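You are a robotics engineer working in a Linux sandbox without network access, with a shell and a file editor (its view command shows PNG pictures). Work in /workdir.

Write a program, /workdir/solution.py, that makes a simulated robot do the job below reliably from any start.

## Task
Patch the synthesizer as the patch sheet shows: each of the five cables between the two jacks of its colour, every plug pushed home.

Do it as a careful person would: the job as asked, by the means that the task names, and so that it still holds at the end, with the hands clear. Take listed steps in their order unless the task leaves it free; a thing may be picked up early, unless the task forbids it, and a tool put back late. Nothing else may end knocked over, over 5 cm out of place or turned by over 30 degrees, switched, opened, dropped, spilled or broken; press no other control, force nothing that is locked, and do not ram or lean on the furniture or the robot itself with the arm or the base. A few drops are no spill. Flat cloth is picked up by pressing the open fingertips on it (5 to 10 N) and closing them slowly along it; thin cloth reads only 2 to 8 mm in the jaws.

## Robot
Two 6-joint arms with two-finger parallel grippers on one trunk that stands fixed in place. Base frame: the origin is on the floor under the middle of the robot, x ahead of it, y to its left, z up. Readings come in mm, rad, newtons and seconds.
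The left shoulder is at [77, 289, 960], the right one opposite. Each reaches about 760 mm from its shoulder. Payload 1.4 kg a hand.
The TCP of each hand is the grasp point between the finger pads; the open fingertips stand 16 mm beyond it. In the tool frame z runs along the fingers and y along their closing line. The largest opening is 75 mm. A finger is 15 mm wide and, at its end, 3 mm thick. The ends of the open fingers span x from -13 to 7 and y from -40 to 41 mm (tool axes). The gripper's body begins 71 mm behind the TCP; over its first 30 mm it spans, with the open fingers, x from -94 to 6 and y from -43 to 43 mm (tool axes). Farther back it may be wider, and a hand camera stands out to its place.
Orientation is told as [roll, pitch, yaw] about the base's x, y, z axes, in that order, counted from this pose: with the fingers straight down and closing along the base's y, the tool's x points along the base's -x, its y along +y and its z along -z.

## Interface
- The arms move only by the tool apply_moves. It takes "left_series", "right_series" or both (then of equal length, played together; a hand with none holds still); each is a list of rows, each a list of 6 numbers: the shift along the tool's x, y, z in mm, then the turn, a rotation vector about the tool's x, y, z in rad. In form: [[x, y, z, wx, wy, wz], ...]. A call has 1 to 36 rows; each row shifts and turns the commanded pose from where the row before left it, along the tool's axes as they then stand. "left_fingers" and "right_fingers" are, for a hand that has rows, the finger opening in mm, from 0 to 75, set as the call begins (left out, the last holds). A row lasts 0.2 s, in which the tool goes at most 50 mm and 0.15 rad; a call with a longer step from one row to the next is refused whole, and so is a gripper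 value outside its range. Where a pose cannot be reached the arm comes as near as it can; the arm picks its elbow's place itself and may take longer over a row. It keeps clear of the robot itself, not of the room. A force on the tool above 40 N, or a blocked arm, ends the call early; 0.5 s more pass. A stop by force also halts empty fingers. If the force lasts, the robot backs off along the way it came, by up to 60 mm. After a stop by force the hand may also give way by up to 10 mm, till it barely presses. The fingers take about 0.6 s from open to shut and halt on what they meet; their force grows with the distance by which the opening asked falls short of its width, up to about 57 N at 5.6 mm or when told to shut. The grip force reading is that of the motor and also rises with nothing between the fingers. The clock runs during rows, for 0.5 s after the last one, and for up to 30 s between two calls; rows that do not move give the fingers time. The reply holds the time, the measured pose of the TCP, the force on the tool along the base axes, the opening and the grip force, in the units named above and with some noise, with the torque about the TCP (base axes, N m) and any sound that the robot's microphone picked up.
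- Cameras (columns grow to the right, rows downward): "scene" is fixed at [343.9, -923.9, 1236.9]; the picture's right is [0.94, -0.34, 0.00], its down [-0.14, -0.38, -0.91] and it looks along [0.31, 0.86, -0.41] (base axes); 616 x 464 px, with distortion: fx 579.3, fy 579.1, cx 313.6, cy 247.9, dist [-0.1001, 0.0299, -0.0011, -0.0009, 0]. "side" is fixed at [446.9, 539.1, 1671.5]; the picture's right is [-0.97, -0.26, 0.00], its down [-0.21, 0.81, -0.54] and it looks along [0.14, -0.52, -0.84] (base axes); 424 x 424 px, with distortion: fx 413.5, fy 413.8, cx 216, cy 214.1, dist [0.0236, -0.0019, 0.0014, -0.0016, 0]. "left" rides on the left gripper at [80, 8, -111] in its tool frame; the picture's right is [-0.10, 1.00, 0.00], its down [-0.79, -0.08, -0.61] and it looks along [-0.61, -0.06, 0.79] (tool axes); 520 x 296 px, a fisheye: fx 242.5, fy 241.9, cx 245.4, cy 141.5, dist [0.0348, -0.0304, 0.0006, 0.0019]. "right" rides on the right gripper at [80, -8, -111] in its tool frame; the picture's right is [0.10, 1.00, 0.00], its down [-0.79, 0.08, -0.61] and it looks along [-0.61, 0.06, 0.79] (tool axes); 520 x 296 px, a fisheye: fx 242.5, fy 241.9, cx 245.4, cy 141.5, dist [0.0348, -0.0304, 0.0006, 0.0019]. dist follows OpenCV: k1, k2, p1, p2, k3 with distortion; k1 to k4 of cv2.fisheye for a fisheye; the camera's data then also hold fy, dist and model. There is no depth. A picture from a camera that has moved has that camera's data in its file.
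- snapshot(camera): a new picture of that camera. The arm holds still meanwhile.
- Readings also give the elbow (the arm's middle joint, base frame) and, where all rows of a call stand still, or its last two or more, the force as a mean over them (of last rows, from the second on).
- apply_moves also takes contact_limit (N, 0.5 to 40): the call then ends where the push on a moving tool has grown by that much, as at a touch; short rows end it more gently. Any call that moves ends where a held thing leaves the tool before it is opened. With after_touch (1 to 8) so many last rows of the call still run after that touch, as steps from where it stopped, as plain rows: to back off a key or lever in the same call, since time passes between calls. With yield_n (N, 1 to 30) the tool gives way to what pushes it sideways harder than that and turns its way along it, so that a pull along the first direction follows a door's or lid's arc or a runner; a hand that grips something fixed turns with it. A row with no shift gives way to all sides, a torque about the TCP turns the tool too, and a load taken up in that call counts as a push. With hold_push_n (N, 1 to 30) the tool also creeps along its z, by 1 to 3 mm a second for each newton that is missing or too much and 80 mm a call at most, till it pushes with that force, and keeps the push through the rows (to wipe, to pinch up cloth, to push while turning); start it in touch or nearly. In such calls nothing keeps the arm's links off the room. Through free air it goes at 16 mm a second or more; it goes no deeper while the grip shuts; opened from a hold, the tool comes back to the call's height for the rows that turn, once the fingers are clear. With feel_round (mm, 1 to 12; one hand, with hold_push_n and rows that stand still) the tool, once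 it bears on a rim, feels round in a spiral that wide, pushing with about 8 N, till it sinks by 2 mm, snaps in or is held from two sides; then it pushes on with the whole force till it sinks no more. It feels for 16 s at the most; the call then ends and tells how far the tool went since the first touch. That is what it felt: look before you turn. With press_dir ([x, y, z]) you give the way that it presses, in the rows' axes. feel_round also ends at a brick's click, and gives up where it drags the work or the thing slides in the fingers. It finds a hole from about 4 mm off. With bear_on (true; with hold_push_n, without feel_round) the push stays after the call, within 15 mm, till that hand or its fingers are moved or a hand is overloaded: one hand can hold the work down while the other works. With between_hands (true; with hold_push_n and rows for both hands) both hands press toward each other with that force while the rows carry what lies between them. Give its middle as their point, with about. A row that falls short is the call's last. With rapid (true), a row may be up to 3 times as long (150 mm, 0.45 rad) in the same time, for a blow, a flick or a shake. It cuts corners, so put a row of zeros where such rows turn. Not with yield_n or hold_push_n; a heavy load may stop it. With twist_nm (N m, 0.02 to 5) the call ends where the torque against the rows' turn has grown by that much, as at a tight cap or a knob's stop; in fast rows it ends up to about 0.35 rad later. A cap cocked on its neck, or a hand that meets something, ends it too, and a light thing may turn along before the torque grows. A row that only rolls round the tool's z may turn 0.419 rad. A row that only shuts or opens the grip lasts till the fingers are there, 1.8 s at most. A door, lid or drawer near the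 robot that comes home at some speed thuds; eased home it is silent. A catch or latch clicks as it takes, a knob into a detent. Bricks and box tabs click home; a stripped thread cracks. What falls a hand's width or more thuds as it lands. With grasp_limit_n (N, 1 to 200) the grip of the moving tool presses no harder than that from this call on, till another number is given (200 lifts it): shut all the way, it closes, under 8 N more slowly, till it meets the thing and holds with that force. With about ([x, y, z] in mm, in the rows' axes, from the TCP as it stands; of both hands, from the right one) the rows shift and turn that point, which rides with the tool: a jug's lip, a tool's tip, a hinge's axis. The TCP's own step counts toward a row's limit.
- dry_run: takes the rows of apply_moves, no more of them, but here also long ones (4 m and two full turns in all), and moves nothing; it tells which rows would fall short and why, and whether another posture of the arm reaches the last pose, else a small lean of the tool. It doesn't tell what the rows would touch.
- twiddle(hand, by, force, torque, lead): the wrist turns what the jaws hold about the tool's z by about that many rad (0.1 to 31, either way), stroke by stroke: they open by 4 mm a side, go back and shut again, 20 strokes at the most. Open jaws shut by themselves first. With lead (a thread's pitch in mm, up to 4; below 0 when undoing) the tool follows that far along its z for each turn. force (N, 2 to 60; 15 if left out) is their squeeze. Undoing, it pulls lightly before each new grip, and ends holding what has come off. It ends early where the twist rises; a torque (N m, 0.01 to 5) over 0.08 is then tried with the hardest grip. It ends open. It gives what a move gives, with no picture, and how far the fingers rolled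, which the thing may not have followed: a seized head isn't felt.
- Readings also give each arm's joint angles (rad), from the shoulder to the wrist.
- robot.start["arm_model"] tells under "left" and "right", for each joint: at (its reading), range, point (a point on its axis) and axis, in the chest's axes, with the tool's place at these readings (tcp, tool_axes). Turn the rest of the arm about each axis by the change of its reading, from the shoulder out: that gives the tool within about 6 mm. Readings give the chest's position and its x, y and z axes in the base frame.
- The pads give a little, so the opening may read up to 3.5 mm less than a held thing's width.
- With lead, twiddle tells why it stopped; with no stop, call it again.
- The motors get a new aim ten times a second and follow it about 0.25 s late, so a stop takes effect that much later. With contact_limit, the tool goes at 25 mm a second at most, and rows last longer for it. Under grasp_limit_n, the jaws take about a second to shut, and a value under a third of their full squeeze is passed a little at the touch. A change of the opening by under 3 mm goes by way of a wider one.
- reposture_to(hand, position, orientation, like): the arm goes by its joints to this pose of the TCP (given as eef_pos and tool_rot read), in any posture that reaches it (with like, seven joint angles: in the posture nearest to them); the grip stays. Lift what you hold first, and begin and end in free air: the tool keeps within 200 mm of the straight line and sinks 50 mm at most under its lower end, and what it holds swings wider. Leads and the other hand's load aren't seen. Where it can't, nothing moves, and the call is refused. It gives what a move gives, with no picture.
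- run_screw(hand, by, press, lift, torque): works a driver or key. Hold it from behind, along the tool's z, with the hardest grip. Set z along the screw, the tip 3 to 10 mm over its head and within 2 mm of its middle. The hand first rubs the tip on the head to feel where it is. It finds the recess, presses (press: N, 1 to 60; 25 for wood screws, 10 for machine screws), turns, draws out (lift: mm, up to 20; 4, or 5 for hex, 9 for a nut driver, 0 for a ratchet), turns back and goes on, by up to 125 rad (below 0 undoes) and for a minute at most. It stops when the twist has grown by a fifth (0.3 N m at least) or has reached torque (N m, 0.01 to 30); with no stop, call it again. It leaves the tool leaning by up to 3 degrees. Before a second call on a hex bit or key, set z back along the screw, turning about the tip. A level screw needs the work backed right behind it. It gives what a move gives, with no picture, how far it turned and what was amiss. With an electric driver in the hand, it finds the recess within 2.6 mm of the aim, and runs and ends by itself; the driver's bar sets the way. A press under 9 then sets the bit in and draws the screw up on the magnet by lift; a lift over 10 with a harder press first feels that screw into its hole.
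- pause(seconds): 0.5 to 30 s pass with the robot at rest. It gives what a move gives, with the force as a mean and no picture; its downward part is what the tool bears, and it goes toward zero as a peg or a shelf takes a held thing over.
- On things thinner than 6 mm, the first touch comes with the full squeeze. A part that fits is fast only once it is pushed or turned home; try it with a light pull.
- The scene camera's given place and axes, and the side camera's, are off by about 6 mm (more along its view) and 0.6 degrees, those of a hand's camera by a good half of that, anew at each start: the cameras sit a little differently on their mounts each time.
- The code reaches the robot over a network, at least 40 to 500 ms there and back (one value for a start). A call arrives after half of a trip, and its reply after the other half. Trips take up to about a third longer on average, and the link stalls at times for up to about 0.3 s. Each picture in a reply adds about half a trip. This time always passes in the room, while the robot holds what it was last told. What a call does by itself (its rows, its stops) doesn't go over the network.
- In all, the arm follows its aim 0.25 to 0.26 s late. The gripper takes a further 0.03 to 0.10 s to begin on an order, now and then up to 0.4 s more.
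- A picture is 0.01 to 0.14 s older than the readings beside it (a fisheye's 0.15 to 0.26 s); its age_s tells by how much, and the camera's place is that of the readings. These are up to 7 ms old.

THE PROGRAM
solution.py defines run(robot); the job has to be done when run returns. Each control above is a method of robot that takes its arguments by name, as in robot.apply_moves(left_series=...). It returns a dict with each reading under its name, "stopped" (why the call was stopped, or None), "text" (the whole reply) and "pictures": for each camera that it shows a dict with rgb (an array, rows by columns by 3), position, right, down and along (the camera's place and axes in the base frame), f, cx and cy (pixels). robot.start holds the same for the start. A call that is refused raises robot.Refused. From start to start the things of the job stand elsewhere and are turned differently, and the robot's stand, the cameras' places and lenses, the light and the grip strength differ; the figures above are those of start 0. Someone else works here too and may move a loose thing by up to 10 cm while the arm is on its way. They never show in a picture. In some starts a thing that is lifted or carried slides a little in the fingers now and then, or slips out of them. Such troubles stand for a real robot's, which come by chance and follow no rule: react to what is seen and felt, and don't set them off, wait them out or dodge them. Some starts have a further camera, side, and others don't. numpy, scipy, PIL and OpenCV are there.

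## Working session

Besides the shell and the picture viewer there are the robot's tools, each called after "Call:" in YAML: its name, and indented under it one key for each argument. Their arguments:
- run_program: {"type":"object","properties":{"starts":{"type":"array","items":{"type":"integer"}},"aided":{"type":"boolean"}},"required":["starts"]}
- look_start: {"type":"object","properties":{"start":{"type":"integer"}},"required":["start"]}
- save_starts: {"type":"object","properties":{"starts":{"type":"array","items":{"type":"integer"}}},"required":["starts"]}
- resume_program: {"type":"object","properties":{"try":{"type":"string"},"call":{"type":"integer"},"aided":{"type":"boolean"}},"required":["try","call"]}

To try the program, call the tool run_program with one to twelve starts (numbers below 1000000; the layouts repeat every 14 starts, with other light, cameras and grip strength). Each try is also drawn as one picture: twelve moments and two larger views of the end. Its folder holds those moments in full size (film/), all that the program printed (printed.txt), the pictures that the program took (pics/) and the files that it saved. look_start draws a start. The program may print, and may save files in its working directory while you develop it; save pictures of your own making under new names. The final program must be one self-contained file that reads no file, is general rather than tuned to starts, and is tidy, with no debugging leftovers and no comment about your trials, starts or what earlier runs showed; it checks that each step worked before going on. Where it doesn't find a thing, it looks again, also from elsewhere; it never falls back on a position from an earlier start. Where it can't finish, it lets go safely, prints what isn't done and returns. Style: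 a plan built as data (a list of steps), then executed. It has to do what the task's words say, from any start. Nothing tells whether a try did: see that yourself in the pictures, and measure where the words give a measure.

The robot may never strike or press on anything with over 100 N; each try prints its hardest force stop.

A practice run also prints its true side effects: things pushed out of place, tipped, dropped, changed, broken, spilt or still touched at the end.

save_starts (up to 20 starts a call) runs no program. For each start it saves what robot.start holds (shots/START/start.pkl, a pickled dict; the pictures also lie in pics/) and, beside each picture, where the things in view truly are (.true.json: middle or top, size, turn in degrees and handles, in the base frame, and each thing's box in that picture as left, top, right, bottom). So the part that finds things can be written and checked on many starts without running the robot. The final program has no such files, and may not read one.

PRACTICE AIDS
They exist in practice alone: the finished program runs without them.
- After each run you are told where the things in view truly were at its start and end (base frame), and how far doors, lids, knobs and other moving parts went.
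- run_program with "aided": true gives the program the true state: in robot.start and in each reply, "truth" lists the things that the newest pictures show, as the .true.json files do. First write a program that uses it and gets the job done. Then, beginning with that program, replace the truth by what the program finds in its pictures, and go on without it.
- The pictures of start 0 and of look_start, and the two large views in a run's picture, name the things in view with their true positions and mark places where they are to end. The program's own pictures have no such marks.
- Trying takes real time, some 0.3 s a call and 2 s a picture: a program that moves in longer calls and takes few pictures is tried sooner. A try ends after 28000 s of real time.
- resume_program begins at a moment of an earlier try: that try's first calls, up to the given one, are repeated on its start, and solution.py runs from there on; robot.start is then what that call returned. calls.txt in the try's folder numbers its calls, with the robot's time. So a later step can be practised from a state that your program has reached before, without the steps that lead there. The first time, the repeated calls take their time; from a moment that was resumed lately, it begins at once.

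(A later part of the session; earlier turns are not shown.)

```bash
cd /workdir; sed -n 420,600p src/g_work.py; cat src/z_run.py
```

```text
        self.withdraw()
        return snapped

    def withdraw(self):
        """Let go of a plug that stands in a jack."""
        arm = self.holder
        self.let_go(arm, NARROW, self.raised(arm, arm.pose @ Pose([0, 0, -22]), 6, NARROW))
        arm.line(self.raised(arm, arm.pose @ Pose([0, 0, -15]), 55, NARROW), step=20)

    def carry(self, colour, jack, target):
        """Take the held plug to a pose over its jack; over the top of the standing cables if its own spans them."""
        arm, anchor = self.holder, self.anchor(colour)
        self.park(self.other(arm))
        if anchor is not None and norm(anchor - self.panel @ jack_place(jack)) > 2 * PITCH < norm(target.p - arm.pose.p):
            for pose in (arm.pose, target):
                way = (pose.p - anchor) * [1, 1, 0]
                high = Pose(anchor + way * min(1, 190 / norm(way)) + 215 * UP, pose.R)
                self.travel(arm, self.raised(arm, high, 0, 12), load=self.held.p)
                film(self)  # DEV
        self.travel(arm, target, load=self.held.p)

    def insert(self, colour, jack):
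        """Carry the held plug to its jack and push it in. Tells whether it snapped."""
        arm, slants = self.holder, rad([0, -2, 2, -4, 4, -6, 6])
        for probe in PROBES:
            seat = self.seat_for(arm, self.held, jack, slants=slants)
            if seat is None:
                raise Trouble("the plug sits too badly in the hand to reach its jack")
            log("mouth turn", np.degrees(seat.turn), seat.cost)  # DEV
            over = seat.mouth.shifted(16 * UP) @ self.held.inv()
            if norm(over.p - arm.pose.p) > 25 or norm(over.minus(arm.pose)[3:]) > .3:
                self.carry(colour, jack, over.shifted(24 * UP))
            arm.line(over, step=8, rest=3)
            outlines = self.measure_hold(colour)
            measured = self.seat_for(arm, self.held, jack, seat.turn + rad([0, -7.5, 7.5]), slants)
            if measured is None or norm(measured.mouth.p - seat.mouth.p) > 5:
                continue
            mouth = measured.mouth.shifted(measured.mouth.R @ probe)
            if self.enter(mouth, self.line_up(colour, mouth, outlines)):
                self.seated[jack] = colour
                return self.push_home(mouth)
            arm.line(arm.pose.shifted(12 * UP), step=6)
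        raise Trouble("the pin does not find the jack")

    def gap_at(self, views, jack, colour):
        """How far the plug in a jack stands from home, and the evidence that there is one."""
        place, fits = self.panel @ jack_place(jack), []

        def prior(plug):
            return np.r_[(plug.tip - place)[:2] / .4, (plug.tip[2] - place[2] - HOME) / 8, plug.back[:2] / .05]

        windows = [Window(view, colour, self.panel, place + 18 * UP) for view in views]
        for gap in (0, 6):
            plug = fit_plug(windows, Plug(place + (HOME + MIDDLE + gap) * UP, UP), prior)
            fits.append((plug_evidence(windows, plug), plug.tip[2] - place[2] - HOME))
        evidence, gap = max(fits)
        log(f"gap {jack} {gap:.1f} evidence {evidence:.2f} of {len(views)}")  # DEV
        check_seat(self, jack, colour)  # DEV
        return gap, evidence

    def inspect(self, jack, views):
        """How far the plug in a jack stands from home; None if there is none. New pictures are added to views."""
        spot = self.panel @ jack_place(jack) + 8 * UP
        for arm in sorted(2 * list(self.arms.values()), key=lambda arm: norm(spot - SHOULDER[arm.hand])):
            if len(views) > 1:
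                gap, evidence = self.gap_at(views, jack, self.seated[jack])
                if abs(evidence) > .7:
                    return gap if evidence > 0 else None
            view = self.watch(arm, spot, views)
            views += [view] if view else []
        return None

    def take_seated(self, jack, gap):
        """Take hold of a plug that stands in its jack, so far from home. Gives the pose at the jack's mouth."""
        colour = self.seated.pop(jack)
        seating = self.seating_costs(jack)
        hand, lean = min(seating, key=seating.get, default=(None, None))
        seat = hand and self.seat_for(self.arms[hand], in_hand(rad(lean)), jack)
        self.seated[jack] = colour
        if seat is None:
            raise Blocked("no hand gets at the seated plug")
        arm, held = self.arms[hand], in_hand(rad(lean))
        tool = seat.mouth.shifted((HOME + gap) * UP) @ held.inv()
        self.park(self.other(arm))
        self.travel(arm, self.raised(arm, tool @ Pose([0, 0, -30]), 40, NARROW), fingers=NARROW + 2)
        arm.approach(tool, -tool.R[:, 2], 1.5)
        arm.grip(0)
        self.holder, self.held, self.trail = arm, held, [tool.shifted(50 * UP)]
        self.check_grip()
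        return seat.mouth

    def push_again(self, jack):
        """Push home a plug that stands in its jack. Tells whether it snapped."""
        gap = self.inspect(jack, [])
        if gap is None:
            self.lying[self.seated.pop(jack)] = [Plug(self.panel @ jack_place(jack), UP)]
            raise Trouble("the plug does not stand in its jack")
        return self.push_home(self.take_seated(jack, np.clip(gap, 2, 6)))

    def unplug(self, colour, seating):
        """Pull the seated plug of a cable whose other plug cannot be had, and lay the whole cable out anew."""
        jack = next(jack for jack in self.seated if self.seated[jack] == colour)
        self.take_seated(jack, 0)
        arm, tool, before = self.holder, self.holder.pose, self.ear.home
        lay = self.choose_lay(arm, self.lean(), self.stages_for(colour, seating, tool.p, LANE))
        for force in range(4, 25, 4) if lay else ():
            if self.ear.home == before:
                arm.line(arm.pressing(tool.shifted(4 * UP), self.held.p, -force), rest=2)
        if self.ear.home == before:
            arm.line(tool, rest=2)
            self.withdraw()
            raise Blocked(f"the {colour} cable cannot be laid out anew")
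        self.home.discard(jack)
        del self.seated[jack]
        arm.line(self.raised(arm, tool, 50, 12), step=10)
        self.bring_along(lay)
        self.lay(lay, colour)

    def plug_in(self, colour, jack):
        """One try at getting a plug of this colour home in this jack; it may end with the cable only laid better."""
        if jack in self.seated:
            done = self.push_again(jack) or jack in self.doubted
        elif self.fetch(colour, jack):
            done = self.insert(colour, jack)
        else:
            return
        if not done:
            raise Trouble("the plug does not snap in")
        self.home.add(jack)
        if self.home.issuperset(self.patch[colour]):
            self.lying[colour] = []

    # -- when something has gone wrong

    def review(self):
        """If plugs were heard to pop, find the likeliest and take them as no longer home. Tells whether all was well."""
        popped, views = len(self.home) - self.ear.home, []
        if popped > 0:
            gaps = {jack: self.inspect(jack, views) for jack in self.home}
            ranked = sorted(gaps, key=lambda jack: 99 if gaps[jack] is None else gaps[jack] - 50 * (jack in self.doubted))
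            self.home.difference_update(ranked[-popped:])
            self.doubted.update(jack for jack in ranked[-popped:] if gaps[jack] is not None)
            log("POPPED", ranked[-popped:], gaps)  # DEV
        return popped <= 0

    def recover(self, colour, jack):
        """After a step has failed: take a held plug back the way it came and lay it down, and clear the hands."""
        arm = self.holder
        if arm and self.held and 7 < arm.opening < 14 and jack not in self.seated:
            with contextlib.suppress(Trouble):
                self.park(self.other(arm))
                reached = np.argmin([norm(pose.p - arm.pose.p) for pose in self.trail])
                arm.follow(self.trail[reached::-1], 15)
                lay = self.choose_lay(arm, self.lean(), self.stages_for(colour, self.seating_costs(jack), arm.pose.p))
                if lay:
                    self.lay(lay, colour)
        if self.holder and self.held:
            self.lying[colour] = [Plug([*arm.pose.p[:2], self.ground(arm.pose.p)], UP)]
        self.free_hands()

    def lowered(self, arm):
        """The pose straight below the hand from which a thing that it lets go has no way to fall."""
        pose = arm.pose
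        for lower in (arm.pose.shifted(-depth * UP) for depth in range(10, 500, 10)):
            if (not self.can_take(arm, lower, WIDE) or min(self.clearance(arm, lower, WIDE)) < 15
                    or lower.p[2] < self.ground(lower.p) + 40):
                break
            pose = lower
        return pose

    def free_hands(self):
        arm = self.holder
        if arm:
            with contextlib.suppress(Trouble):
                arm.line(self.lowered(arm) if arm.opening > .4 else arm.pose, step=15)
                self.let_go(arm, WIDE, self.raised(arm, arm.pose @ Pose([0, 0, -20]), 20, WIDE))
            self.holder = self.held = None
        for arm in 2 * list(self.arms.values()):
            with contextlib.suppress(Trouble):
                self.park(arm)


# ---------------------------------------------------------------- the plan

Step = namedtuple("Step", "text action colour jack")
MOST_TRIES = 18  # for each cable


def prepare(bench):
    """Find the synthesizer, calibrate both arms on it, see where the cables lie and read the sheet."""
    first_views = [bench.picture(name) for name in bench.fixed]
    bench.find_panel(first_views)
    for arm in bench.arms.values():
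        bench.calibrate(arm)
    bench.settle_frames()
    bench.patch = bench.read_sheet(first_views + bench.survey())


def loose_end(bench, colour):
    """About where a cable's loose plugs lie (panel frame)."""
    return np.mean([bench.panel.inv() @ plug.middle for plug in bench.lying[colour]] or [np.zeros(3)], 0)


def cable_order(bench):
    """The cables of one side, the inner one first; then any behind the synthesizer; then those of the other side.

    The first side is one that is much nearer to its arm, or else that toward which the plugs behind lie.
    """
    places = {colour: loose_end(bench, colour) for colour in bench.patch}
    behind = [colour for colour in places if abs(places[colour][1]) < CASE[1, 1]]
    beside = sorted((colour for colour in places if colour not in behind), key=lambda colour: abs(places[colour][1]))

    def reach(side):
        distances = [norm(bench.panel @ places[colour] - SHOULDER[HANDS[side < 0]]) for colour in beside if side * places[colour][1] > 0]
        return min(distances, default=999) - 90 * any(side * places[colour][1] > 0 for colour in behind)

    side = min((1, -1), key=reach)
    return list(dict.fromkeys([colour for colour in beside if side * places[colour][1] > 0] + behind + beside))


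def make_plan(bench, order):
    """The steps that are left: cable by cable, the nearer jack first; but an IN jack waits for the OUT jack it would bar."""
    wanted, plan = {}, []
    for colour in order:
        side = np.sign(loose_end(bench, colour)[1])
        for jack in sorted(bench.patch[colour], key=lambda jack: -side * jack_place(jack)[1]):
            if jack not in bench.home:
                wanted[jack] = colour
    while wanted:
        jack = next(jack for jack in wanted if jack[0] == "OUT" or ("OUT", jack[1]) not in wanted)
        colour = wanted.pop(jack)
        plan.append(Step(f"a {colour} plug into {jack[0]} jack {jack[1] + 1}", bench.plug_in, colour, jack))
    return plan


def postpone(bench, order, colour):
    """Let the next unfinished cable go first."""
    later = [other for other in order[order.index(colour) + 1:] if not bench.home.issuperset(bench.patch[other])]
    if later:
        order.remove(colour)
        order.insert(order.index(later[0]) + 1, colour)


def carry_out(bench, plan, order, tries):
    """Do the steps in turn, till one does not end with its plug home and all earlier ones still so."""
    for step in plan:
        checkpoint(bench, order, tries)  # DEV
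        log("=========", step.text)  # DEV
        tries[step.colour] += 1
        try:
            step.action(step.colour, step.jack)
        except Trouble as trouble:
            log("TROUBLE", trouble)  # DEV
            print(f"{step.text}: {trouble}")
            bench.recover(step.colour, step.jack)
            bench.setbacks[step.colour] += 1
            if isinstance(trouble, Blocked) or bench.setbacks[step.colour] % 5 == 0:
                postpone(bench, order, step.colour)
        if tries[step.colour] >= MOST_TRIES:
            order.remove(step.colour)
            return
        if not bench.review() or step.jack not in bench.home:
            return


def work(bench, order, tries):
    while plan := make_plan(bench, order):
        carry_out(bench, plan, order, tries)
        if not make_plan(bench, order):
            bench.free_hands()
            bench.review()


def run(robot):
    bench = Patcher(robot)
    try:
        prepare(bench)
        work(bench, cable_order(bench), Counter())
    except Trouble as trouble:
        print(trouble)
        bench.free_hands()
    left = [step.text for step in make_plan(bench, list(bench.patch))]
    print("Not done: " + "; ".join(left or ["the whole patch"]) if left or not bench.patch else "All plugs are home.")
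```

```bash
cd /workdir; cat src/d_world.py
```

```text
# ---------------------------------------------------------------- the room

PIN, BODY, RELIEF = 14., 24., 10.
MIDDLE, PLUG_LENGTH = PIN + BODY / 2, PIN + BODY + RELIEF
PLUG_RADIUS, PIN_RADIUS, CABLE_RADIUS = 6., 1.75, 2.
HOME, ENTERED = -13.5, -8.  # the heights of a pin's tip over the panel: pushed home, and just standing by itself

# Boxes in the panel frame; then the robot's own trunk in the base frame.
CASE = np.array([[-75., -172., -PANEL_HEIGHT], [79., 172., 3.]])
KNOBS = np.array([[42., -132., 0.], [68., 132., 17.]])
MAT = np.array([[-95., -400., -200.], [260., 400., -PANEL_HEIGHT]])
TABLE = np.array([[-155., -900., -200.], [900., 900., -PANEL_HEIGHT - 6]])
BEYOND_MAT = np.array([[[270., -600., -60.], [600., 600., 200.]], [[230., 410., -60.], [600., 700., 50.]],
                       [[230., -700., -60.], [600., -410., 50.]]])
TRUNK = np.array([[[-150., -432., 795.], [172., 432., 860.]], [[10., 255., 860.], [110., 345., 1000.]],
                  [[10., -345., 860.], [110., -255., 1000.]]])


def box_distance(points, box):
    off = np.maximum(box[0] - points, points - box[1])
    return norm(np.maximum(off, 0)) + np.minimum(off.max(-1), 0)


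def box_crossed(box, start, ends):
    """Whether the line from the start to each end passes through the box."""
    way = np.where(abs(ends - start) < 1e-9, 1e-9, ends - start)
    crossings = np.array([(corner - start) / way for corner in box])
    enter, leave = crossings.min(0).max(-1), crossings.max(0).min(-1)
    return (enter < leave) & (enter < 1) & (leave > 0)


def screened(panel, eye, points):
    """Whether the synthesizer or the robot's trunk stands between the eye and each point."""
    return (box_crossed(CASE + [[-1, -1, 0], [1, 1, -4]], panel.inv() @ eye, panel.inv() @ points)
            | box_crossed(TRUNK[0], eye, points))


def seated_box(jack):
    return jack_place(jack) + np.array([[-6.5, -6.5, 0], [6.5, 6.5, BODY + RELIEF / 2]])


def loop_box(jack):
    """The room that the cable of a seated plug takes."""
    return jack_place(jack) + np.array([[-25., -35., -200.], [100., 35., 165.]])


@functools.lru_cache(maxsize=200)
def hand_shape(hand, opening):
    """Points that span the hand (tool frame), their radii, and which of them are fingertips."""
    fingers = np.concatenate([finger_corners(side, opening) for side in (-1, 1)], 1)
    fingers = np.concatenate([fingers, np.linspace(fingers[0], fingers[1], 5)[1:-1], fingers[1:3].mean(0)[None]])
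    fingers = fingers.reshape(-1, 3)
    body = list(itertools.product((-94, -44, 6), (-43, 0, 43), (-71, -101)))
    stick = np.linspace([80, 8 if hand == "left" else -8, -121], [0, 0, -121], 5)
    wrist = [[-44, 0, z] for z in (-130, -165, -200)]
    points = np.concatenate([fingers, body, stick, wrist])
    radii = np.r_[np.zeros(len(fingers) + len(body)), 15, [6] * 4, 30, 34, 38]
    return points, radii, points[:, 2] > -30


def arm_shape(arm, q, opening):
    """Balls that cover the whole arm in the base frame, from the shoulder out."""
    tool, joints = forward(arm.hand, sagged(q, arm.errors))
    tool, joints = tool.shifted(arm.shift), joints + np.outer([0, .5, 1, 1], arm.shift)
    points, radii, _ = hand_shape(arm.hand, round(opening))
    links = np.concatenate([np.linspace(a, b, 6) for a, b in zip(joints[:-1], joints[1:])])
    return np.concatenate([links, tool @ points]), np.r_[[42] * len(links), radii + 4]


def in_open_view(lens, pixels, margin):
    """Whether these pixels of a hand's camera lie inside its picture and clear of its own narrow fingers."""
    u, v = pixels[..., 0] - lens.c[0], pixels[..., 1] - lens.c[1]
    inside = (v > margin - lens.c[1]) & (np.hypot(u, v) < lens.f[0] - margin) & (v < lens.c[1] - margin)
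    return inside & (v < -32 - margin + np.maximum(abs(u) - 30, 0) * 1.2)


class Bench:
    """What is known about the workplace, and the means to look and to travel in it."""

    def __init__(self, robot):
        self.robot, self.ear = robot, Ear()
        self.arms = {hand: Arm(robot, hand, self.ear, self.make_way) for hand in HANDS}
        self.fixed = [name for name in robot.start["pictures"] if name not in HANDS]
        self.face = Face()
        self.greys = {name: [] for name in robot.start["pictures"]}  # the mat's colour in each camera's pictures
        self.panel, self.calibrated = None, False
        self.hints = []  # postures from which the panel seemed to stand elsewhere, and where
        self.seated = {}  # the colour in each jack that holds a plug
        self.holder = None  # the arm that holds a plug or a cable
        self.trail = []  # the way along which it has carried that

    def other(self, arm):
        return self.arms[HANDS[arm.hand == "left"]]

    @property
    def mat(self):
        return self.panel.p[2] - PANEL_HEIGHT

    # -- looking

    def picture(self, name):
        """A new picture, a hand's posed by its arm."""
        view = View(name, self.ear.listen(self.robot.snapshot(camera=name))["pictures"][name])
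        if name in HANDS:
            view.pose = self.arms[name].pose @ self.arms[name].camera
        for arm in self.arms.values():
            view.hide_hand(arm.pose, arm.opening, 6 if arm.hand == name else 4)
        dump(view, self)  # DEV
        if self.panel:
            self.balance(view)
        return view

    def in_sight(self, view, points):
        return (view.sample(view.clear, view.project(points)) > 0) & ~screened(self.panel, view.pose.p, points)

    def balance(self, view):
        """Take the camera's colour cast out of a picture: the mat is grey."""
        points, greys = self.panel @ plane_grid(*MAT.T[:2], 10, -PANEL_HEIGHT), self.greys[view.name]
        rgb = view.sample(view.rgb, view.project(points))[self.in_sight(view, points)] + 1.
        if len(rgb) > 150:
            greys.append(np.median(rgb / rgb[:, 1:2], 0))
        view.grey, view.colours = np.median(greys or [view.grey], 0), {}

    def search_panel(self, view):
        """Look for the panel all over the picture: its pose in the base frame, or None."""
        middle = Pose([480, 0, SHOULDER["left"][2] - 170])
        turns = rad(np.arange(-90, 91, 5))
        _, pose = self.face.search(view, middle.inv() @ view.pose, 320, turns, (.84, .92, 1, 1.09, 1.2), 4.)
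        _, pose = self.face.search(view, pose, 30, rad(np.arange(-4, 5, 2)), (.96, 1, 1.04))
        found = self.face.register(view, pose, (25, .02 if view.name in self.fixed else .1))
        log("search", view.name, found and len(found[2]))  # DEV
        if found is None or len(found[2]) < 8:
            return None
        panel = view.pose @ found[0].inv()
        return Pose(panel.p, rot([0, 0, azimuth(panel.R[:, 0])]))

    def find_panel(self, views):
        for view in itertools.chain(views, map(self.picture, HANDS)):
            self.panel = self.search_panel(view)
            if self.panel:
                return
        raise Trouble("the synthesizer is not in sight")

    def look(self, arm):
        """A hand's picture, posed by the panel if that is in view. It shows also if the synthesizer has been moved."""
        view = self.picture(arm.hand)
        guess, found = self.panel.inv() @ view.pose, None

        def drift():
            """Where the picture puts the panel, against where it is thought to be: along the table, and otherwise."""
            d = (view.pose @ found[0].inv()).minus(self.panel)
            return max(norm(d[:2]), 150 * abs(d[5])), max(abs(d[2]), 150 * norm(d[3:5]))

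        if self.calibrated:
            found = self.face.register(view, guess, (3, .02))
        if found is None or max(drift()) > 5:
            found = None
            if in_open_view(view, view.project(self.panel @ JACK_PLACES), 10).sum() > 5:
                margin, turns, scales = (120, range(-30, 31, 3), [1]) if self.calibrated else (60, range(-12, 13, 3), (.9, 1, 1.1))
                _, guess = self.face.search(view, guess, margin, rad(turns), scales)
                found = self.face.register(view, guess, (15, .1), (16, 10, 6, 3, 3))
            if found and self.calibrated and max(drift()) > 5:
                log("DRIFT", drift(), len(found[2]))  # DEV
                if len(found[2]) < 12 or drift()[1] > 9:
                    return view
                if drift()[0] > 5:
                    self.suspect_move(arm, view.pose @ found[0].inv(), drift()[0] > 20 and len(found[2]) > 15)
        log("look", arm.hand, found and (len(found[2]), (view.pose @ found[0].inv()).minus(self.panel) * [1, 1, 1, 57.3, 57.3, 57.3]))  # DEV
        if found:
            seen, info, points = found
            if self.calibrated and drift()[0] > 12:
                return view
            if drift()[0] < 3.5:
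                self.hints = []
            view.pose, view.doubt = self.panel @ seen, max(.6, 12 / (len(points) + 3))
            if len(points) >= (30 if self.face.learnt else 10) and not self.seated and not self.holder:
                self.face.learn(view, seen)
            if len(points) >= 10 and not self.hints:
                arm.add_sighting(self.panel, seen, info)
        return view

    def suspect_move(self, arm, place, plain):
        """Take the synthesizer to stand at this new place if that is plain, or once three postures agree on it."""
        self.hints = [(q, hint) for q, hint in self.hints
                      if norm(q - arm.q) > .3 and norm(hint.minus(place) * [1, 1, 0, 0, 0, 150]) < 6] + [(arm.q, place)]
        if plain or len(self.hints) > 2:
            log("MOVED", place.minus(self.panel))  # DEV
            self.panel, self.hints = Pose([*place.p[:2], self.panel.p[2]], rot([0, 0, azimuth(place.R[:, 0])])), []

    def settle_frames(self):
        """Fit the panel's place together with both arms' errors."""
        arms, n = list(self.arms.values()), len(ARM_SPREAD)

        def drift(z):
            return self.panel.nudged(np.r_[20 * z[:3], 0, 0, .04 * z[3]]) @ self.panel.inv()

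        def misfit(z):
            return np.concatenate([z[:4]] + [arm.misfit(z[4 + i * n:4 + (i + 1) * n] * ARM_SPREAD, drift(z))
                                             for i, arm in enumerate(arms)])

        start = np.concatenate([np.zeros(4)] + [arm.errors / ARM_SPREAD for arm in arms])
        z = least_squares(misfit, start, loss="soft_l1", f_scale=2, max_nfev=15).x
        log("rms", np.std(misfit(z)))  # DEV
        shift = drift(z)
        for i, arm in enumerate(arms):
            arm.believe(z[4 + i * n:4 + (i + 1) * n] * ARM_SPREAD)
            for sighting in arm.sightings:
                sighting[2] = shift @ sighting[2]
            log("errors", arm.hand, np.degrees(arm.errors[:6]), arm.errors[6:9], np.degrees(arm.errors[9:15]), arm.errors[15:], arm.shift)  # DEV
        self.panel, self.calibrated = shift @ self.panel, True
        log("panel", self.panel.p, np.degrees(azimuth(self.panel.R[:, 0])), "TRUE", true_panel(self) and true_panel(self).p)  # DEV

    # -- room to move

    def clearance(self, arm, pose, opening):
        """How far the fingertips stay from the things on the table, and the rest of the hand from the table too."""
        points, radii, tips = hand_shape(arm.hand, round(opening))
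        local = self.panel.inv() @ pose @ points
        boxes = np.array([MAT, TABLE, CASE, KNOBS, *BEYOND_MAT, *map(seated_box, self.seated)])
        gaps = box_distance(local[:, None], boxes.swapaxes(0, 1))
        return gaps[tips, 2:].min(), (gaps.min(1) - radii)[~tips].min()

    def off_loops(self, arm, pose, opening):
        """How far the hand stays from the cables that stand up from the panel."""
        points, radii, _ = hand_shape(arm.hand, round(opening))
        local = self.panel.inv() @ pose @ points
        return min([(box_distance(local, loop_box(jack)) - radii).min() for jack in self.seated], default=99.)

    def off_trunk(self, arm, q, opening):
        balls, radii = (part[9:] for part in arm_shape(arm, q, opening))
        return (box_distance(balls[:, None], TRUNK.swapaxes(0, 1)).min(1) - radii).min()

    def off_other_arm(self, arm, q, opening):
        other = self.other(arm)
        (mine, r), (theirs, s) = arm_shape(arm, q, opening), arm_shape(other, other.q, other.opening)
        r, s = (radii + 10 * (radii > 30) for radii in (r, s))  # the wrist's motors stand out
        return (cdist(mine, theirs) - r[:, None] - s).min()

    def can_take(self, arm, pose, opening, spare=3., margin=.03):
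        """Whether the arm reaches this pose clear of the trunk."""
        q = arm.joints(pose, spare, margin)
        return q is not None and self.off_trunk(arm, q, opening) > 4

    def raised(self, arm, pose, height, opening):
        """A pose so much higher, pitched up or drawn in as far as the arm needs it."""
        outward = heading(azimuth(pose.p - SHOULDER[arm.hand]))
        for pitch, back in itertools.product((0, .15, .3, .5, .8), (0, 30, -30, 60, 100)):
            tried = Pose(pose.p + height * UP - back * outward, rot(pitch * np.cross(outward, UP)) @ pose.R)
            if self.can_take(arm, tried, opening):
                return tried
        return pose

    def route(self, arm, target, opening, load=None):
        """Poses that lead to the target clear of everything: straight, by the joints, over the top or round the front."""
        start = arm.aim

        def by_joints(a, b):
            qa, qb = (inverse(arm.hand, pose)[0] for pose in (a, b))
            if qa is None or qb is None:
                return between(a, b)
            n = int(max(abs(qb - qa).max() / .08, len(between(a, b))))
            return [forward(arm.hand, q)[0] for q in np.linspace(qa, qb, n + 2)[1:]]

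        def gaps(pose):
            points = self.panel.inv() @ pose @ np.array([[0, 0, 16], [0, 0, 16] if load is None else load])
            over_plugs = box_distance(points, CASE + [[0, 0, 0], [0, 0, 45 if self.seated else 15]]).min()
            return np.array([min(*self.clearance(arm, pose, opening), points[:, 2].min() + PANEL_HEIGHT),
                             over_plugs + 10, self.off_loops(arm, pose, opening) - 20])

        def brushing(path):
            """How much too near the path comes to the standing cables; without end if it comes near anything else."""
            worst = 0.
            for pose in path[len(path) // 2:] + path[:len(path) // 2]:
                short = np.min([[25] * 3] + [g - 2 + .35 * norm(pose.p - p) for p, g in ends], 0) - gaps(pose)
                if short[:2].max() > 0:
                    return np.inf
                worst = max(worst, short[2])
            return worst

        def possible(pose):
            q = arm.joints(pose, 0.5, 0.01)
            return q is not None and self.off_trunk(arm, q, opening) >= 0 and self.off_other_arm(arm, q, opening) >= 12

        def legs(pose):
            """Ways out from an end of the route: their lengths, how much they brush, and their poses."""
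            yield 0, 0, [pose]
            for rise, front in [(50, 0), (100, 0), (160, 0)] + [(15, 45), (15, 90), (70, 120), (240, 0)] * bool(self.seated):
                leg = between(pose, self.raised(arm, pose.shifted(-front * self.panel.R[:, 0]), rise, opening))
                if all(map(possible, leg)):
                    yield np.hypot(rise, front), brushing(leg), [pose] + leg

        def paths():
            """The possible ones, by length and brushing; the middle of each is worked out only when its turn comes."""
            queue, count = [], itertools.count()
            for (length, worst, out), (more, other, back), middle in itertools.product(legs(start), legs(target), (between, by_joints)):
                base = (length + more) / 20
                heapq.heappush(queue, (base + max(worst, other), next(count), base, None, middle, out, back))
            while queue:
                cost, _, base, path, middle, out, back = heapq.heappop(queue)
                if cost == np.inf:
                    return
                if path is None:
                    path = middle(out[-1], back[-1])
                    heapq.heappush(queue, (max(cost, base + brushing(path)), next(count), base, path, middle, out, back))
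                elif all(map(possible, path[len(path) // 2:] + path[:len(path) // 2])):
                    if cost - base > 10: log("brushing route", round(cost - base))  # DEV
                    yield out[1:] + path + back[-2::-1]

        ends = [(pose.p, gaps(pose)) for pose in (start, target)]
        return next((path for path in itertools.islice(paths(), 6 * possible(target)) if not arm.objection(path)), None)

    def travel(self, arm, target, fingers=None, load=None):
        path = self.route(arm, target, arm.opening if fingers is None else fingers, load)
        if path is None:
            raise Trouble(f"the {arm.hand} arm finds no free way")
        if arm is self.holder:
            self.trail += path
            arm.follow(path, 22, rest=2)
        else:
            arm.play(path, fingers, rest=2)
        if norm(arm.reading.p - arm.command.p) > 25:
            arm.reset_command()
            raise Trouble(f"something holds the {arm.hand} arm back")

    def make_way(self, arm, poses):
        """Park the other arm if it is idle and stands in this one's way."""
        other = self.other(arm)
        if other is not self.holder and self.off_other_arm(arm, arm.q, 20) < 110 and "other arm" in arm.objection(poses):
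            self.park(other)

    def park(self, arm):
        side = 1 if arm.hand == "left" else -1
        place = Pose([320, side * 460, self.panel.p[2] + 190], tool_axes(side * .4, 0))
        if norm(arm.pose.p - place.p) > 40:
            self.travel(arm, place)

    # -- places to look from

    def viewpoints(self, arm, spot, worth):
        """Poses of this arm that show a spot, the best first.

        worth(eyes, jacks) rates the camera's places, given how many jacks each has in view.
        """
        outward, options = azimuth(spot - SHOULDER[arm.hand]), []
        places = np.array(list(itertools.product(range(-210, 121, 30), range(-210, 211, 30), (60, 100, 140, 190))), float)
        places += [spot[0], spot[1], self.panel.p[2]]
        over_case = box_distance(self.panel.inv() @ places * [1, 1, 0], CASE) < 40
        places = places[~over_case | (places[:, 2] > self.panel.p[2] + 80)]
        jacks, start = self.panel @ JACK_PLACES, self.panel.inv() @ spot
        screens = [CASE - [[0, 0, 0], [0, 0, 4]]] + [seated_box(jack) for jack in self.seated]
        screens = [box for box in screens if box_distance(start, box) > 0]
        for yaw, tilt in itertools.product(outward + rad(np.arange(-75, 76, 15)), rad([-15, 0, 15, 30, 45])):
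            axes = tool_axes(yaw, tilt)
            eyes, turn = places + axes @ arm.camera.p, axes @ arm.camera.R
            seen = in_open_view(arm.lens, arm.lens.lens((spot - eyes) @ turn), 35)
            tools, eyes = places[seen], eyes[seen]
            shown = in_open_view(arm.lens, arm.lens.lens((jacks - eyes[:, None]) @ turn), 15).sum(1)
            hidden = sum(box_crossed(box, start, self.panel.inv() @ eyes) for box in screens) + box_crossed(TRUNK[0], spot, eyes)
            values = worth(eyes, shown) * .2 ** hidden / norm(spot - SHOULDER[arm.hand]) ** 2
            options += [(values[i], Pose(tools[i], axes)) for i in np.flatnonzero(values > 0)]
        for value, pose in sorted(options, key=lambda option: -option[0]):
            if (self.off_loops(arm, pose, 10) > 15 and self.can_take(arm, pose, 10, 10, .1)
                    and min(self.clearance(arm, pose, 10)) > 35):
                yield value, pose

    def sees_past_holder(self, arm, camera, spot):
        """Whether the hand that holds a plug leaves the spot and enough of the panel in this camera's view."""
        points = np.vstack([spot, self.panel @ JACK_PLACES])
        lines = self.holder.pose.inv() @ np.linspace(points, camera.p, 60)
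        shown = in_open_view(arm.lens, arm.lens.project(points, camera), 15) & ~inside_hand(lines, 12, 2).any(0)
        return shown[0] and shown.sum() > 5

    def view_from_best(self, arms, spot, worth):
        """Take one of these arms to the best place to look at the spot from, and look."""
        options = heapq.merge(*[zip(self.viewpoints(arm, spot, worth), itertools.repeat(arm)) for arm in arms],
                              key=lambda option: -option[0][0])
        tries = 0
        for (_, pose), arm in options:
            if self.holder and not self.sees_past_holder(arm, pose @ arm.camera, spot):
                continue
            try:
                if not self.holder:
                    self.park(self.other(arm))
                if self.off_other_arm(arm, arm.joints(pose), 10) > 35:
                    self.travel(arm, pose, 0 if arm.opening > 12 else None)
                    return self.look(arm)
            except Trouble:
                tries += 1
                if tries > 10:
                    break
        return None

    def calibrate(self, arm):
        """Show the panel to the hand's camera from postures that differ as much as they can."""
        jacks, options, visited = self.panel @ JACK_PLACES, [], []
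        for x, y, z, yaw, tilt in itertools.product(
                (-130, -80, -30, 20), range(-180, 181, 60), (85, 120), range(-80, 81, 40), (-5, 15, 35, 55)):
            pose = self.panel @ Pose([x, y, z], tool_axes(rad(yaw), rad(tilt)))
            camera = pose @ arm.camera
            shown = in_open_view(arm.lens, arm.lens.project(jacks, camera), 22)
            fineness = (shown * (camera.p[2] - jacks[:, 2]) / norm(jacks - camera.p) ** 2).sum()
            if (shown.sum() >= 9 and fineness > .018 and self.can_take(arm, pose, 12, 25, .17)
                    and min(self.clearance(arm, pose, 12)) > 45):
                options.append((pose, arm.joints(pose), shown.sum(), fineness))
        self.park(self.other(arm))
        while options and len(arm.sightings) < 5 and len(visited) < 9:
            if arm.sightings:
                options.sort(key=lambda o: min(norm(o[1] - q) for q in visited) * (o[2] * o[3]) ** .5)
            else:
                options.sort(key=lambda o: o[2] + 60 * o[3])
            pose, q, *_ = options.pop()
            path = self.route(arm, pose, 12)
            if path:
                visited.append(q)
                arm.play(path, 0, rest=2)
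                self.look(arm)
        if len(arm.sightings) < 3:
            raise Trouble(f"the {arm.hand} camera cannot make out the panel")
```

```bash
cd /workdir; cat src/c_arm.py; cat src/a_geo.py
```

```text
# ---------------------------------------------------------------- arms

# What is unknown about an arm: six joint offsets, the camera's seat (six numbers), the sag of three joints,
# and a shift of the whole arm.
ARM_SPREAD = np.r_[rad([.4, .4, .3, 3.2, 3.2, 3.2]), [3.] * 3, [rad(.35)] * 3, [rad(.35)] * 3, [2.5] * 3]
ZEROED_AT = np.array([0, .4, 1.5, np.pi - 1.9, 0, 0])  # the posture in which the offsets do not shift the tool
PLAY = np.diag([.6] * 3 + [rad(.2)] * 3) ** 2
STIFFNESS = 1000 * np.array([250., 400., 250., 14., 17., 17.])  # of the joints, in N mm a rad
STILL = [0.] * 6


def tool_reading(reply, hand):
    turn = Rotation.from_euler("xyz", reply[hand + "_tool_rot"]).as_matrix()
    return Pose(reply[hand + "_eef_pos"], turn @ DOWN_POSE)


def sagged(q, errors):
    """The true joint angles behind the read ones."""
    lean = np.sin(np.cumsum(q[1:4]))
    load = np.array([lean @ [1, .7, .3], lean @ [0, .7, .3], lean[2]])
    return q + errors[:6] + np.r_[0, errors[12:15] * load, 0, 0]


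def arm_shift(errors):
    wrist = np.r_[0, 0, 0, errors[3:6]]
    return forward("left", ZEROED_AT)[0].p - forward("left", ZEROED_AT + wrist)[0].p + errors[15:]


def between(a, b, step=35., turn=0.11):
    """Poses from a (left out) straight to b."""
    d = b.minus(a)
    n = max(1, int(np.ceil(max(norm(d[:3]) / step, norm(d[3:]) / turn))))
    return [a.nudged(d * (i + 1) / n) for i in range(n)]


class Ear:
    """Keeps the time, and counts the plugs that are home by their sounds: a snap in, a pop out."""

    def __init__(self):
        self.home, self.time = 0, 0.

    def listen(self, reply):
        self.time = reply.get("t") or self.time
        for line in reply["text"].splitlines():
            if line.startswith("heard"):
                self.home += line.count("snap") - line.count("pop")
        return reply


class Arm:
    """One arm, moved in true poses: its joint errors are learnt from where its camera sees the panel."""

    def __init__(self, robot, hand, ear, make_way):
        self.robot, self.hand, self.ear, self.make_way = robot, hand, ear, make_way
        self.sightings = []
        self.believe(np.zeros(len(ARM_SPREAD)))
        self.read(robot.start)
        self.lens = View(hand, robot.start["pictures"][hand])
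        self.mount = self.reading.inv() @ self.lens.given
        self.reset_command()

    def believe(self, errors):
        self.errors, self.shift = errors, arm_shift(errors)

    def read(self, reply):
        hand = self.hand
        self.angles = j = [float(angle) for angle in reply[hand + "_joint angles"]]
        mirror = -1 if hand == "left" else 1
        self.q = np.array([mirror * j[0], j[1], j[3], j[4], mirror * (np.pi / 2 - j[5]), mirror * j[6]])
        self.reading = tool_reading(reply, hand)
        self.force = np.array(reply[hand + "_ft_force"], float)
        self.opening = reply[hand + "_gripper_width"]

    def reset_command(self):
        """Make the place where the hand is its command, from which the next rows count."""
        self.command = self.reading
        turn = Rotation.from_matrix(self.reading.R @ DOWN_POSE.T).as_euler("xyz")
        with contextlib.suppress(self.robot.Refused):
            self.read(self.ear.listen(self.robot.reposture_to(
                hand=self.hand, position=self.reading.p.tolist(), orientation=turn.tolist(), like=self.angles)))

    def true_pose(self, q, reading, errors, shift):
        return (forward(self.hand, sagged(q, errors))[0] @ forward(self.hand, q)[0].inv() @ reading).shifted(shift)

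    @property
    def pose(self):
        return self.true_pose(self.q, self.reading, self.errors, self.shift)

    @property
    def aim(self):
        """The true pose that the present command stands for."""
        return self.true_pose(self.q, self.command, self.errors, self.shift)

    @property
    def camera(self):
        """The camera's pose in the tool frame."""
        return self.mount.nudged(self.errors[6:12])

    def joints(self, pose, spare=3., margin=0.03):
        """The joint readings that put the tool at this true pose; None where it is out of reach."""
        model, left_over = inverse(self.hand, pose.shifted(-self.shift))
        if model is None or left_over < spare:
            return None
        real, left_over = inverse(self.hand, pose)
        if left_over < spare or not within_range(real, margin):
            return None
        q = 2 * model - sagged(model, self.errors)
        q += model - sagged(q, self.errors)
        return q if within_range(q, margin) and q[2] > 0.24 + 3 * margin else None

    def misfit(self, errors, drift=Pose()):
        """How far the pictures disagree with these errors, in units of their uncertainty, if the panel drifts so."""
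        camera, shift = self.mount.nudged(errors[6:12]), arm_shift(errors)
        return np.concatenate([errors / ARM_SPREAD] + [
            weight @ ((drift @ panel).inv() @ self.true_pose(q, reading, errors, shift) @ camera).minus(seen)
            for q, reading, panel, seen, weight in self.sightings])

    def add_sighting(self, panel, seen, info):
        """Learn from a picture that was taken from the pose seen in the panel frame."""
        weight = np.linalg.cholesky(np.linalg.inv(np.linalg.inv(info + 1e-4 * np.eye(6)) + PLAY)).T
        self.sightings = self.sightings[:6] + self.sightings[6:][-14:] + [[self.q, self.reading, panel, seen, weight]]
        self.believe(ARM_SPREAD * least_squares(lambda z: self.misfit(z * ARM_SPREAD), self.errors / ARM_SPREAD,
                                                loss="soft_l1", f_scale=2, max_nfev=4).x)

    def rows(self, commands):
        """The rows that lead from the present command through these."""
        return [[float(v) for v in np.r_[(b.p - a.p) @ a.R, rotvec(a.R.T @ b.R)]]
                for a, b in zip([self.command] + commands, commands)]

    def commands(self, poses):
        """The commands, a row apart, that take the tool through these true poses."""
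        commands = [self.command]
        for pose in poses:
            q = self.joints(pose, -3, -.02)
            if q is None:
                raise Trouble(f"the {self.hand} arm cannot reach its way")
            commands += between(commands[-1], forward(self.hand, q)[0], 48, 0.145)
        return commands[1:]

    def objection(self, poses):
        """What the robot itself has against this way; empty if nothing."""
        commands = self.commands(poses)
        rows = self.rows(commands[::-1 - len(commands) // 36][::-1])
        try:
            text = self.ear.listen(self.robot.dry_run(**{self.hand + "_series": rows}))["text"]
        except self.robot.Refused:
            return ""
        return text if "fall short" in text else ""

    def play(self, poses, fingers=None, rest=1):
        """Go through these true poses, a row each, and stand still for some more."""
        if poses:
            self.make_way(self, poses)
        commands = self.commands(poses)
        rows = self.rows(commands) + [STILL] * rest
        grip = {} if fingers is None else {self.hand + "_fingers": float(fingers)}
        for first in range(0, len(rows), 36):
            try:
                reply = self.robot.apply_moves(**{self.hand + "_series": rows[first:first + 36]}, **grip)
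            except self.robot.Refused as refusal:
                self.reset_command()
                raise Trouble(f"a move was refused: {refusal}")
            self.read(self.ear.listen(reply))
            log(f"  {self.hand} t={reply['t']} rows={len(rows)} at={self.pose.p} err={self.reading.p - ([self.command] + commands)[-1].p} F={self.force} w={self.opening} {grip} {reply['stopped'] or ''}")  # DEV
            if reply["stopped"] or "out of reach" in reply["text"]:
                self.reset_command()
                raise Trouble(f"the {self.hand} arm was stopped: {reply['stopped'] or 'out of reach'}")
        self.command = commands[-1] if commands else self.command

    def follow(self, poses, step, **options):
        """Go through these poses in steps of at most this length."""
        self.play([pose for a, b in zip([self.aim] + poses, poses) for pose in between(a, b, step)], **options)

    def line(self, target, step=35., **options):
        self.follow([target], step, **options)

    def grip(self, opening):
        self.play([], fingers=opening, rest=5)

    def approach(self, target, way, tolerance, trim=0.):
        """Come to a pose, always along the same way, till it is met. Gives the shift that the command needs."""
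        for _ in range(3):
            lead_in = between(self.aim, target.shifted(trim + 12 * way), 15)
            self.play(lead_in + [target.shifted(trim + d * way) for d in (8, 5, 2, 0)], rest=2)
            error = target.p - self.pose.p
            trim = trim + .8 * error
            if norm(error - way * (error @ way)) < tolerance:
                break
        return trim

    def pressing(self, pose, point, force):
        """The pose to command so that the soft joints, at this pose, press a point of the tool straight down."""
        q = inverse(self.hand, pose)[0]
        if q is None:
            raise Trouble(f"the {self.hand} arm cannot reach its way")
        heights = [(forward(self.hand, q + d)[0] @ point)[2] for d in np.vstack([np.zeros(6), 1e-4 * np.eye(6)])]
        bend = -force * (np.array(heights[1:]) - heights[0]) / 1e-4 / STIFFNESS
        poses = (forward(self.hand, q + share * bend)[0] for share in (1, .7, .4))
        return next((bent for bent in poses if self.joints(bent, 0, 0) is not None), pose)
"""Patch the synthesizer as its patch sheet shows.

Lengths are mm and angles rad, unless a name or comment says degrees. The panel frame has its origin on the
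panel in the middle of the OUT row; x points to the knobs, y to the left, z up.
"""
import contextlib
import functools
import heapq
import itertools
from collections import Counter, namedtuple

import cv2
import numpy as np
from scipy import ndimage
from scipy.optimize import least_squares
from scipy.spatial import KDTree
from scipy.spatial.distance import cdist
from scipy.spatial.transform import Rotation

HANDS = ("left", "right")
UP = np.array([0., 0., 1.])
DOWN_POSE = np.diag([-1., 1., -1.])
rad = np.radians


class Trouble(Exception):
    """A step did not work."""


class Blocked(Trouble):
    """A step cannot be done as things lie now."""


# ---------------------------------------------------------------- geometry

def unit(v):
    v = np.asarray(v, float)
    return v / np.maximum(np.linalg.norm(v, axis=-1, keepdims=True), 1e-12)


def norm(v):
    return np.linalg.norm(v, axis=-1)


def rot(v):
    angle = np.sqrt(v[0] ** 2 + v[1] ** 2 + v[2] ** 2)
    if angle < 1e-12:
        return np.eye(3)
    k = np.array([[0, -v[2], v[1]], [v[2], 0, -v[0]], [-v[1], v[0], 0]]) / angle
    return np.eye(3) + np.sin(angle) * k + (1 - np.cos(angle)) * k @ k


def rotvec(R):
    return Rotation.from_matrix(R).as_rotvec()


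def wrap(angle):
    return (angle + np.pi) % (2 * np.pi) - np.pi


def heading(angle):
    return np.array([np.cos(angle), np.sin(angle), 0.])


def azimuth(v):
    return np.arctan2(v[1], v[0])


class Pose:
    """A rigid transform."""

    def __init__(self, p=(0, 0, 0), R=None):
        self.p = np.array(p, float)
        self.R = np.eye(3) if R is None else R

    def __matmul__(self, other):
        if isinstance(other, Pose):
            return Pose(self.p + self.R @ other.p, self.R @ other.R)
        return np.asarray(other, float) @ self.R.T + self.p

    def inv(self):
        return Pose(-self.p @ self.R, self.R.T)

    def shifted(self, by):
        return Pose(self.p + by, self.R)

    def nudged(self, d):
        """Shifted by d[:3] and turned about its own origin by d[3:], both in the parent's axes."""
        return Pose(self.p + d[:3], rot(d[3:]) @ self.R)

    def minus(self, other):
        return np.r_[self.p - other.p, rotvec(self.R @ other.R.T)]


def tool_axes(yaw, tilt):
    """Fingers closing level, turned to the heading yaw and tilted from straight down toward it."""
    return rot([0, 0, yaw]) @ rot([0, -tilt, 0]) @ DOWN_POSE


# ---------------------------------------------------------------- arm kinematics

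SHOULDER = {"left": np.array([60., 300., 960.]), "right": np.array([60., -300., 960.])}
JOINT_RANGE = np.array([[-2.58, 2.58], [-1.535, 2.059], [0.035, 3.054],
                        [-1.535, 1.535], [-1.535, 1.535], [-2.059, 2.059]])
UPPER_ARM, FOREARM, WRIST_LINK, WRIST_TO_TCP = 264., np.array([-60., 0., 245.]), 74., np.array([44., 0., 166.3])


def forward(hand, q):
    """The tool's pose, and the places of shoulder, elbow, wrist pitch joint and wrist centre."""
    A = rot([0, 0, q[0]])
    points = [SHOULDER[hand] + A @ [20, 0, 0]]
    for angle, link in zip(q[1:4], ([0, 0, UPPER_ARM], FOREARM, [0, 0, WRIST_LINK])):
        A = A @ rot([0, angle, 0])
        points.append(points[-1] + A @ link)
    A = A @ rot([-q[4], 0, 0]) @ rot([0, 0, q[5]])
    return Pose(points[-1] + A @ WRIST_TO_TCP, A), np.array(points)


def inverse(hand, pose):
    """Joint angles for a pose (None if too far) and the reach that is left over."""
    wrist = pose.p - pose.R @ WRIST_TO_TCP - SHOULDER[hand]
    swing = azimuth(wrist)
    out, side, z = heading(swing), heading(swing + np.pi / 2), pose.R[:, 2]
    link = unit(z - side * (z @ side))
    joint = wrist - WRIST_LINK * link
    r, h = joint @ out - 20, joint[2]
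    span, a, b = np.hypot(r, h), UPPER_ARM, norm(FOREARM)
    if not 60 < span < a + b:
        return None, a + b - span
    lift = np.arctan2(r, h) - np.arccos((a * a + span * span - b * b) / (2 * a * span))
    elbow = np.pi - np.arccos((a * a + b * b - span * span) / (2 * a * b)) + np.arctan2(-FOREARM[0], FOREARM[2])
    x0 = np.cross(side, link)
    roll = np.arctan2(pose.R[:, 0] @ np.cross(z, x0), pose.R[:, 0] @ x0)
    pitch = wrap(np.arctan2(link @ out, link[2]) - lift - elbow)
    return np.array([swing, lift, elbow, pitch, np.arcsin(np.clip(z @ side, -1, 1)), roll]), a + b - span


def within_range(q, margin):
    return q is not None and bool(np.all((q > JOINT_RANGE[:, 0] + margin) & (q < JOINT_RANGE[:, 1] - margin)))


# Sections of a finger: z, x from, x to, thickness (tool axes).
FINGER = ((16, -5, 6, 3), (-25, -43, 7, 14), (-52, -72, 7, 26), (-54, -94, 7, 28), (-70, -94, 7, 28))


def finger_corners(side, opening):
    return np.array([[[x, side * (opening / 2 + y), z] for x in (x0, x1) for y in (0, thick)]
                     for z, x0, x1, thick in FINGER], float)


def inside_hand(points, opening, margin):
    """Which points (tool frame) lie in the fingers or the gripper's body."""
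    x, y, z = np.moveaxis(points, -1, 0)
    levels, backs, fronts, thick = np.array(FINGER[::-1], float).T
    inner = np.where(z > levels[0], opening / 2 - margin, -1)
    return ((z < levels[-1] + margin) & (z > -200) & (x < np.interp(z, levels, fronts) + margin)
            & (x > np.interp(z, levels, backs) - 1.4 * margin)
            & (abs(y) > inner) & (abs(y) < opening / 2 + np.interp(z, levels, thick) + margin))
```

```bash
cd /workdir; cat dev/build.py; cat dev/truth.py; cat dev/t44.py | head -60; cat dev/ck.py
```

```text
import glob,sys,re
src=''.join(open(f).read() for f in sorted(glob.glob('/workdir/src/[a-z]_*.py')))
if sys.argv[1]=='final':
    src=''.join(l for l in src.splitlines(True) if not l.rstrip().endswith('# DEV'))
else:
    src+=open('/workdir/dev/devhooks.py').read()+open('/workdir/dev/truth.py').read()
    if sys.argv[1].endswith('.py'): src+=open(sys.argv[1]).read()
    elif sys.argv[1]=='dev' and len(sys.argv)>2:
        src+=f'\n_STOP[0]={sys.argv[2]}\n'
    elif sys.argv[1]=='resume':
        path=glob.glob(f'/workdir/runs/{sys.argv[2]}*/ck_{sys.argv[3]}.pkl')[0];n=int(sys.argv[4]) if len(sys.argv)>4 else 99
        src+=f'\ndef run(robot):\n    b,order,tries=restore(robot,{path!r})\n    _STOP[0]=sum(tries.values())+{n};_STOP[1]=9999\n    try: work(b,order,tries)\n    except Done: pass\n    b.free_hands()\n'
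    src+='\n_run=run\ndef run(robot):\n    t0=time.process_time()\n    try: _run(Spy(robot))\n    except Done: pass\n    except Exception:\n        import traceback;log(traceback.format_exc());raise\n    finally: log("cpu",time.process_time()-t0)\n'
compile(src,'solution','exec')
open('/workdir/solution.py','w').write(src)

def truths(name):
    return [t for t in _TRUTH.get('last') or [] if t['name']==name]
def true_panel(b):
    t=truths('desk synthesizer')
    if t: _TRUTH['panel']=(np.array(t[0]['centre'])+[0,0,18.5],t[0]['yaw']+90)
    if 'panel' not in _TRUTH: return None
    return Pose(_TRUTH['panel'][0],rot([0,0,rad(_TRUTH['panel'][1])]))@Pose([-2,0,0])
def true_plugs_now(b,colour):
    P=true_panel(b)
    if P is None: return []
    F=b.panel@P.inv();out=[]
    for t in truths(colour+' patch plug'):
        a,k=rad(t['yaw']+90),rad(t['tilt']);back=F.R@(heading(a)*np.sin(k)+UP*np.cos(k))
        out.append((Plug(F@np.array(t['centre'],float)+2*back,back),t))
    return out
def show(b,p):
    return f"{b.panel.inv()@p.middle} head {np.degrees(azimuth(p.back@b.panel.R)):.0f} rise {np.degrees(np.arcsin(p.back[2])):.0f}"
def check_lying(b,colour,plugs):
    log('LYING',colour,[show(b,p)+f' ev {p.evidence:.1f}' for p in plugs],'TRUE',[show(b,p) for p,t in true_plugs_now(b,colour)])
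def check_hand(b,arm,colour,held,snap=True):
    if not _TRUTH.get('last'): return
    if snap: b.picture(arm.hand)
    for p,t in true_plugs_now(b,colour):
        if norm(p.middle-arm.pose.p)<35:
            a=p.back@arm.pose.R;log('   INHAND tip',arm.pose.inv()@p.tip,'model',held.p,'lean',round(np.degrees(np.arctan2(-a[0],-a[2])),1),'ERR',p.tip-arm.pose@held.p)
def check_seat(b,jack,colour):
    for p,t in true_plugs_now(b,colour):
        if norm(p.tip-b.panel@jack_place(jack))<20: log('   TRUE gap',t['centre'][2]-806,'tilt',t['tilt'])
def film(b,arm=None):
    if _TRUTH.get('last'):
        b.picture(b.fixed[0])
        if arm: b.picture(arm.hand)
class _P(pickle.Pickler):
    def persistent_id(s,o):
        if isinstance(o,Spy): return 'robot'
        if isinstance(o,type) and globals().get(o.__name__) is o and o.__name__ in ('Patcher','Arm','Pose','View','Face','Plug','Step','Grasp','Touch','Ear'): return o.__name__
class _U(pickle.Unpickler):
    def persistent_load(s,n): return s.robot if n=='robot' else globals()[n]
def checkpoint(b,order,tries):
    n=b.robot.n;index=sum(tries.values());log('CHECKPOINT',n,index)
    _P(open(f'ck_{n}.pkl','wb')).dump((b,order,tries,dict(_TRUTH)))
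    if index>=_STOP[0] or _TRUTH.get('t',0)>_STOP[1]: log('CUT');raise Done()
class Done(BaseException): pass
_STOP=[999,1550]
def restore(robot,path):
    u=_U(open(path,'rb'));u.robot=robot;b,order,tries,t=u.load();_TRUTH.update(t)
    robot.n=int(path.split('_')[-1][:-4])
    return b,order,tries
def told(b,g):
    return f"{g.arm.hand} at {b.panel.inv()@g.plug.middle} heading {np.degrees(azimuth(g.plug.back@b.panel.R)):.0f} rise {np.degrees(np.arcsin(g.plug.back[2])):.0f} roll {np.degrees(g.roll):.0f} lean {np.degrees(g.lean):.0f} room {b.room_for(g):.0f}"
from ck import *
lib.log=lambda *a:None
import re
def first_ck(run):
    return min(int(p.split('_')[-1][:-4]) for p in glob.glob(f'/workdir/runs/{run}/ck_*.pkl'))
if __name__=='__main__':
  for run,side,jack in (('017_start22',1,('OUT',0)),('017_start26',-1,('OUT',4))):
    b,_=ck(run,first_ck(run));seating=b.seating_costs(jack);print(run,sorted(seating))
    arm=b.arms[HANDS[side<0]]
    for x in (-125,-110,-85,-70,-50,-20):
        row=[]
        for y in (100,140,180,200,220,240,260,280):
            p=b.panel@[x,side*y,0];p[2]=b.ground(p)+6;ok=[]
            for h in range(-180,180,15):
                plug=Plug(p,b.panel.R@heading(rad(h)))
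                for lean,roll in itertools.product((80,75,70),(0,-10,10,-18,18)):
                    g=Grasp(b,arm,plug,rad(lean),rad(roll))
                    if g.bite>3.5 and b.room_for(g)>=0: ok.append(h*side);break
            row.append(f'{y}:{min(ok)}..{max(ok)}({len(ok)})' if ok else f'{y}:-')
        print(x,' '.join(row))
from show import *
import lib
os.makedirs('/tmp/mock',exist_ok=True);_cwd=os.getcwd();os.chdir('/tmp/mock')
exec(open('/workdir/dev/devhooks.py').read()+open('/workdir/dev/truth.py').read(),lib.__dict__)
os.chdir(_cwd)
lib.log=lambda *a:print('  ',*a)
np.set_printoptions(precision=1,suppress=True,linewidth=170)
class Dummy:
    Refused=RuntimeError
    def dry_run(s,**k): return dict(text='')
def ck(run,n):
    run=glob.glob('/workdir/runs/'+run)[0]
    b,order,tries=lib.restore(Dummy(),f'{run}/ck_{n}.pkl');return b,run
def plug_in_panel(b,p,head,rise):
    return Plug(b.panel@p,b.panel.R@(heading(rad(head))*np.cos(rad(rise))+UP*np.sin(rad(rise))))
```

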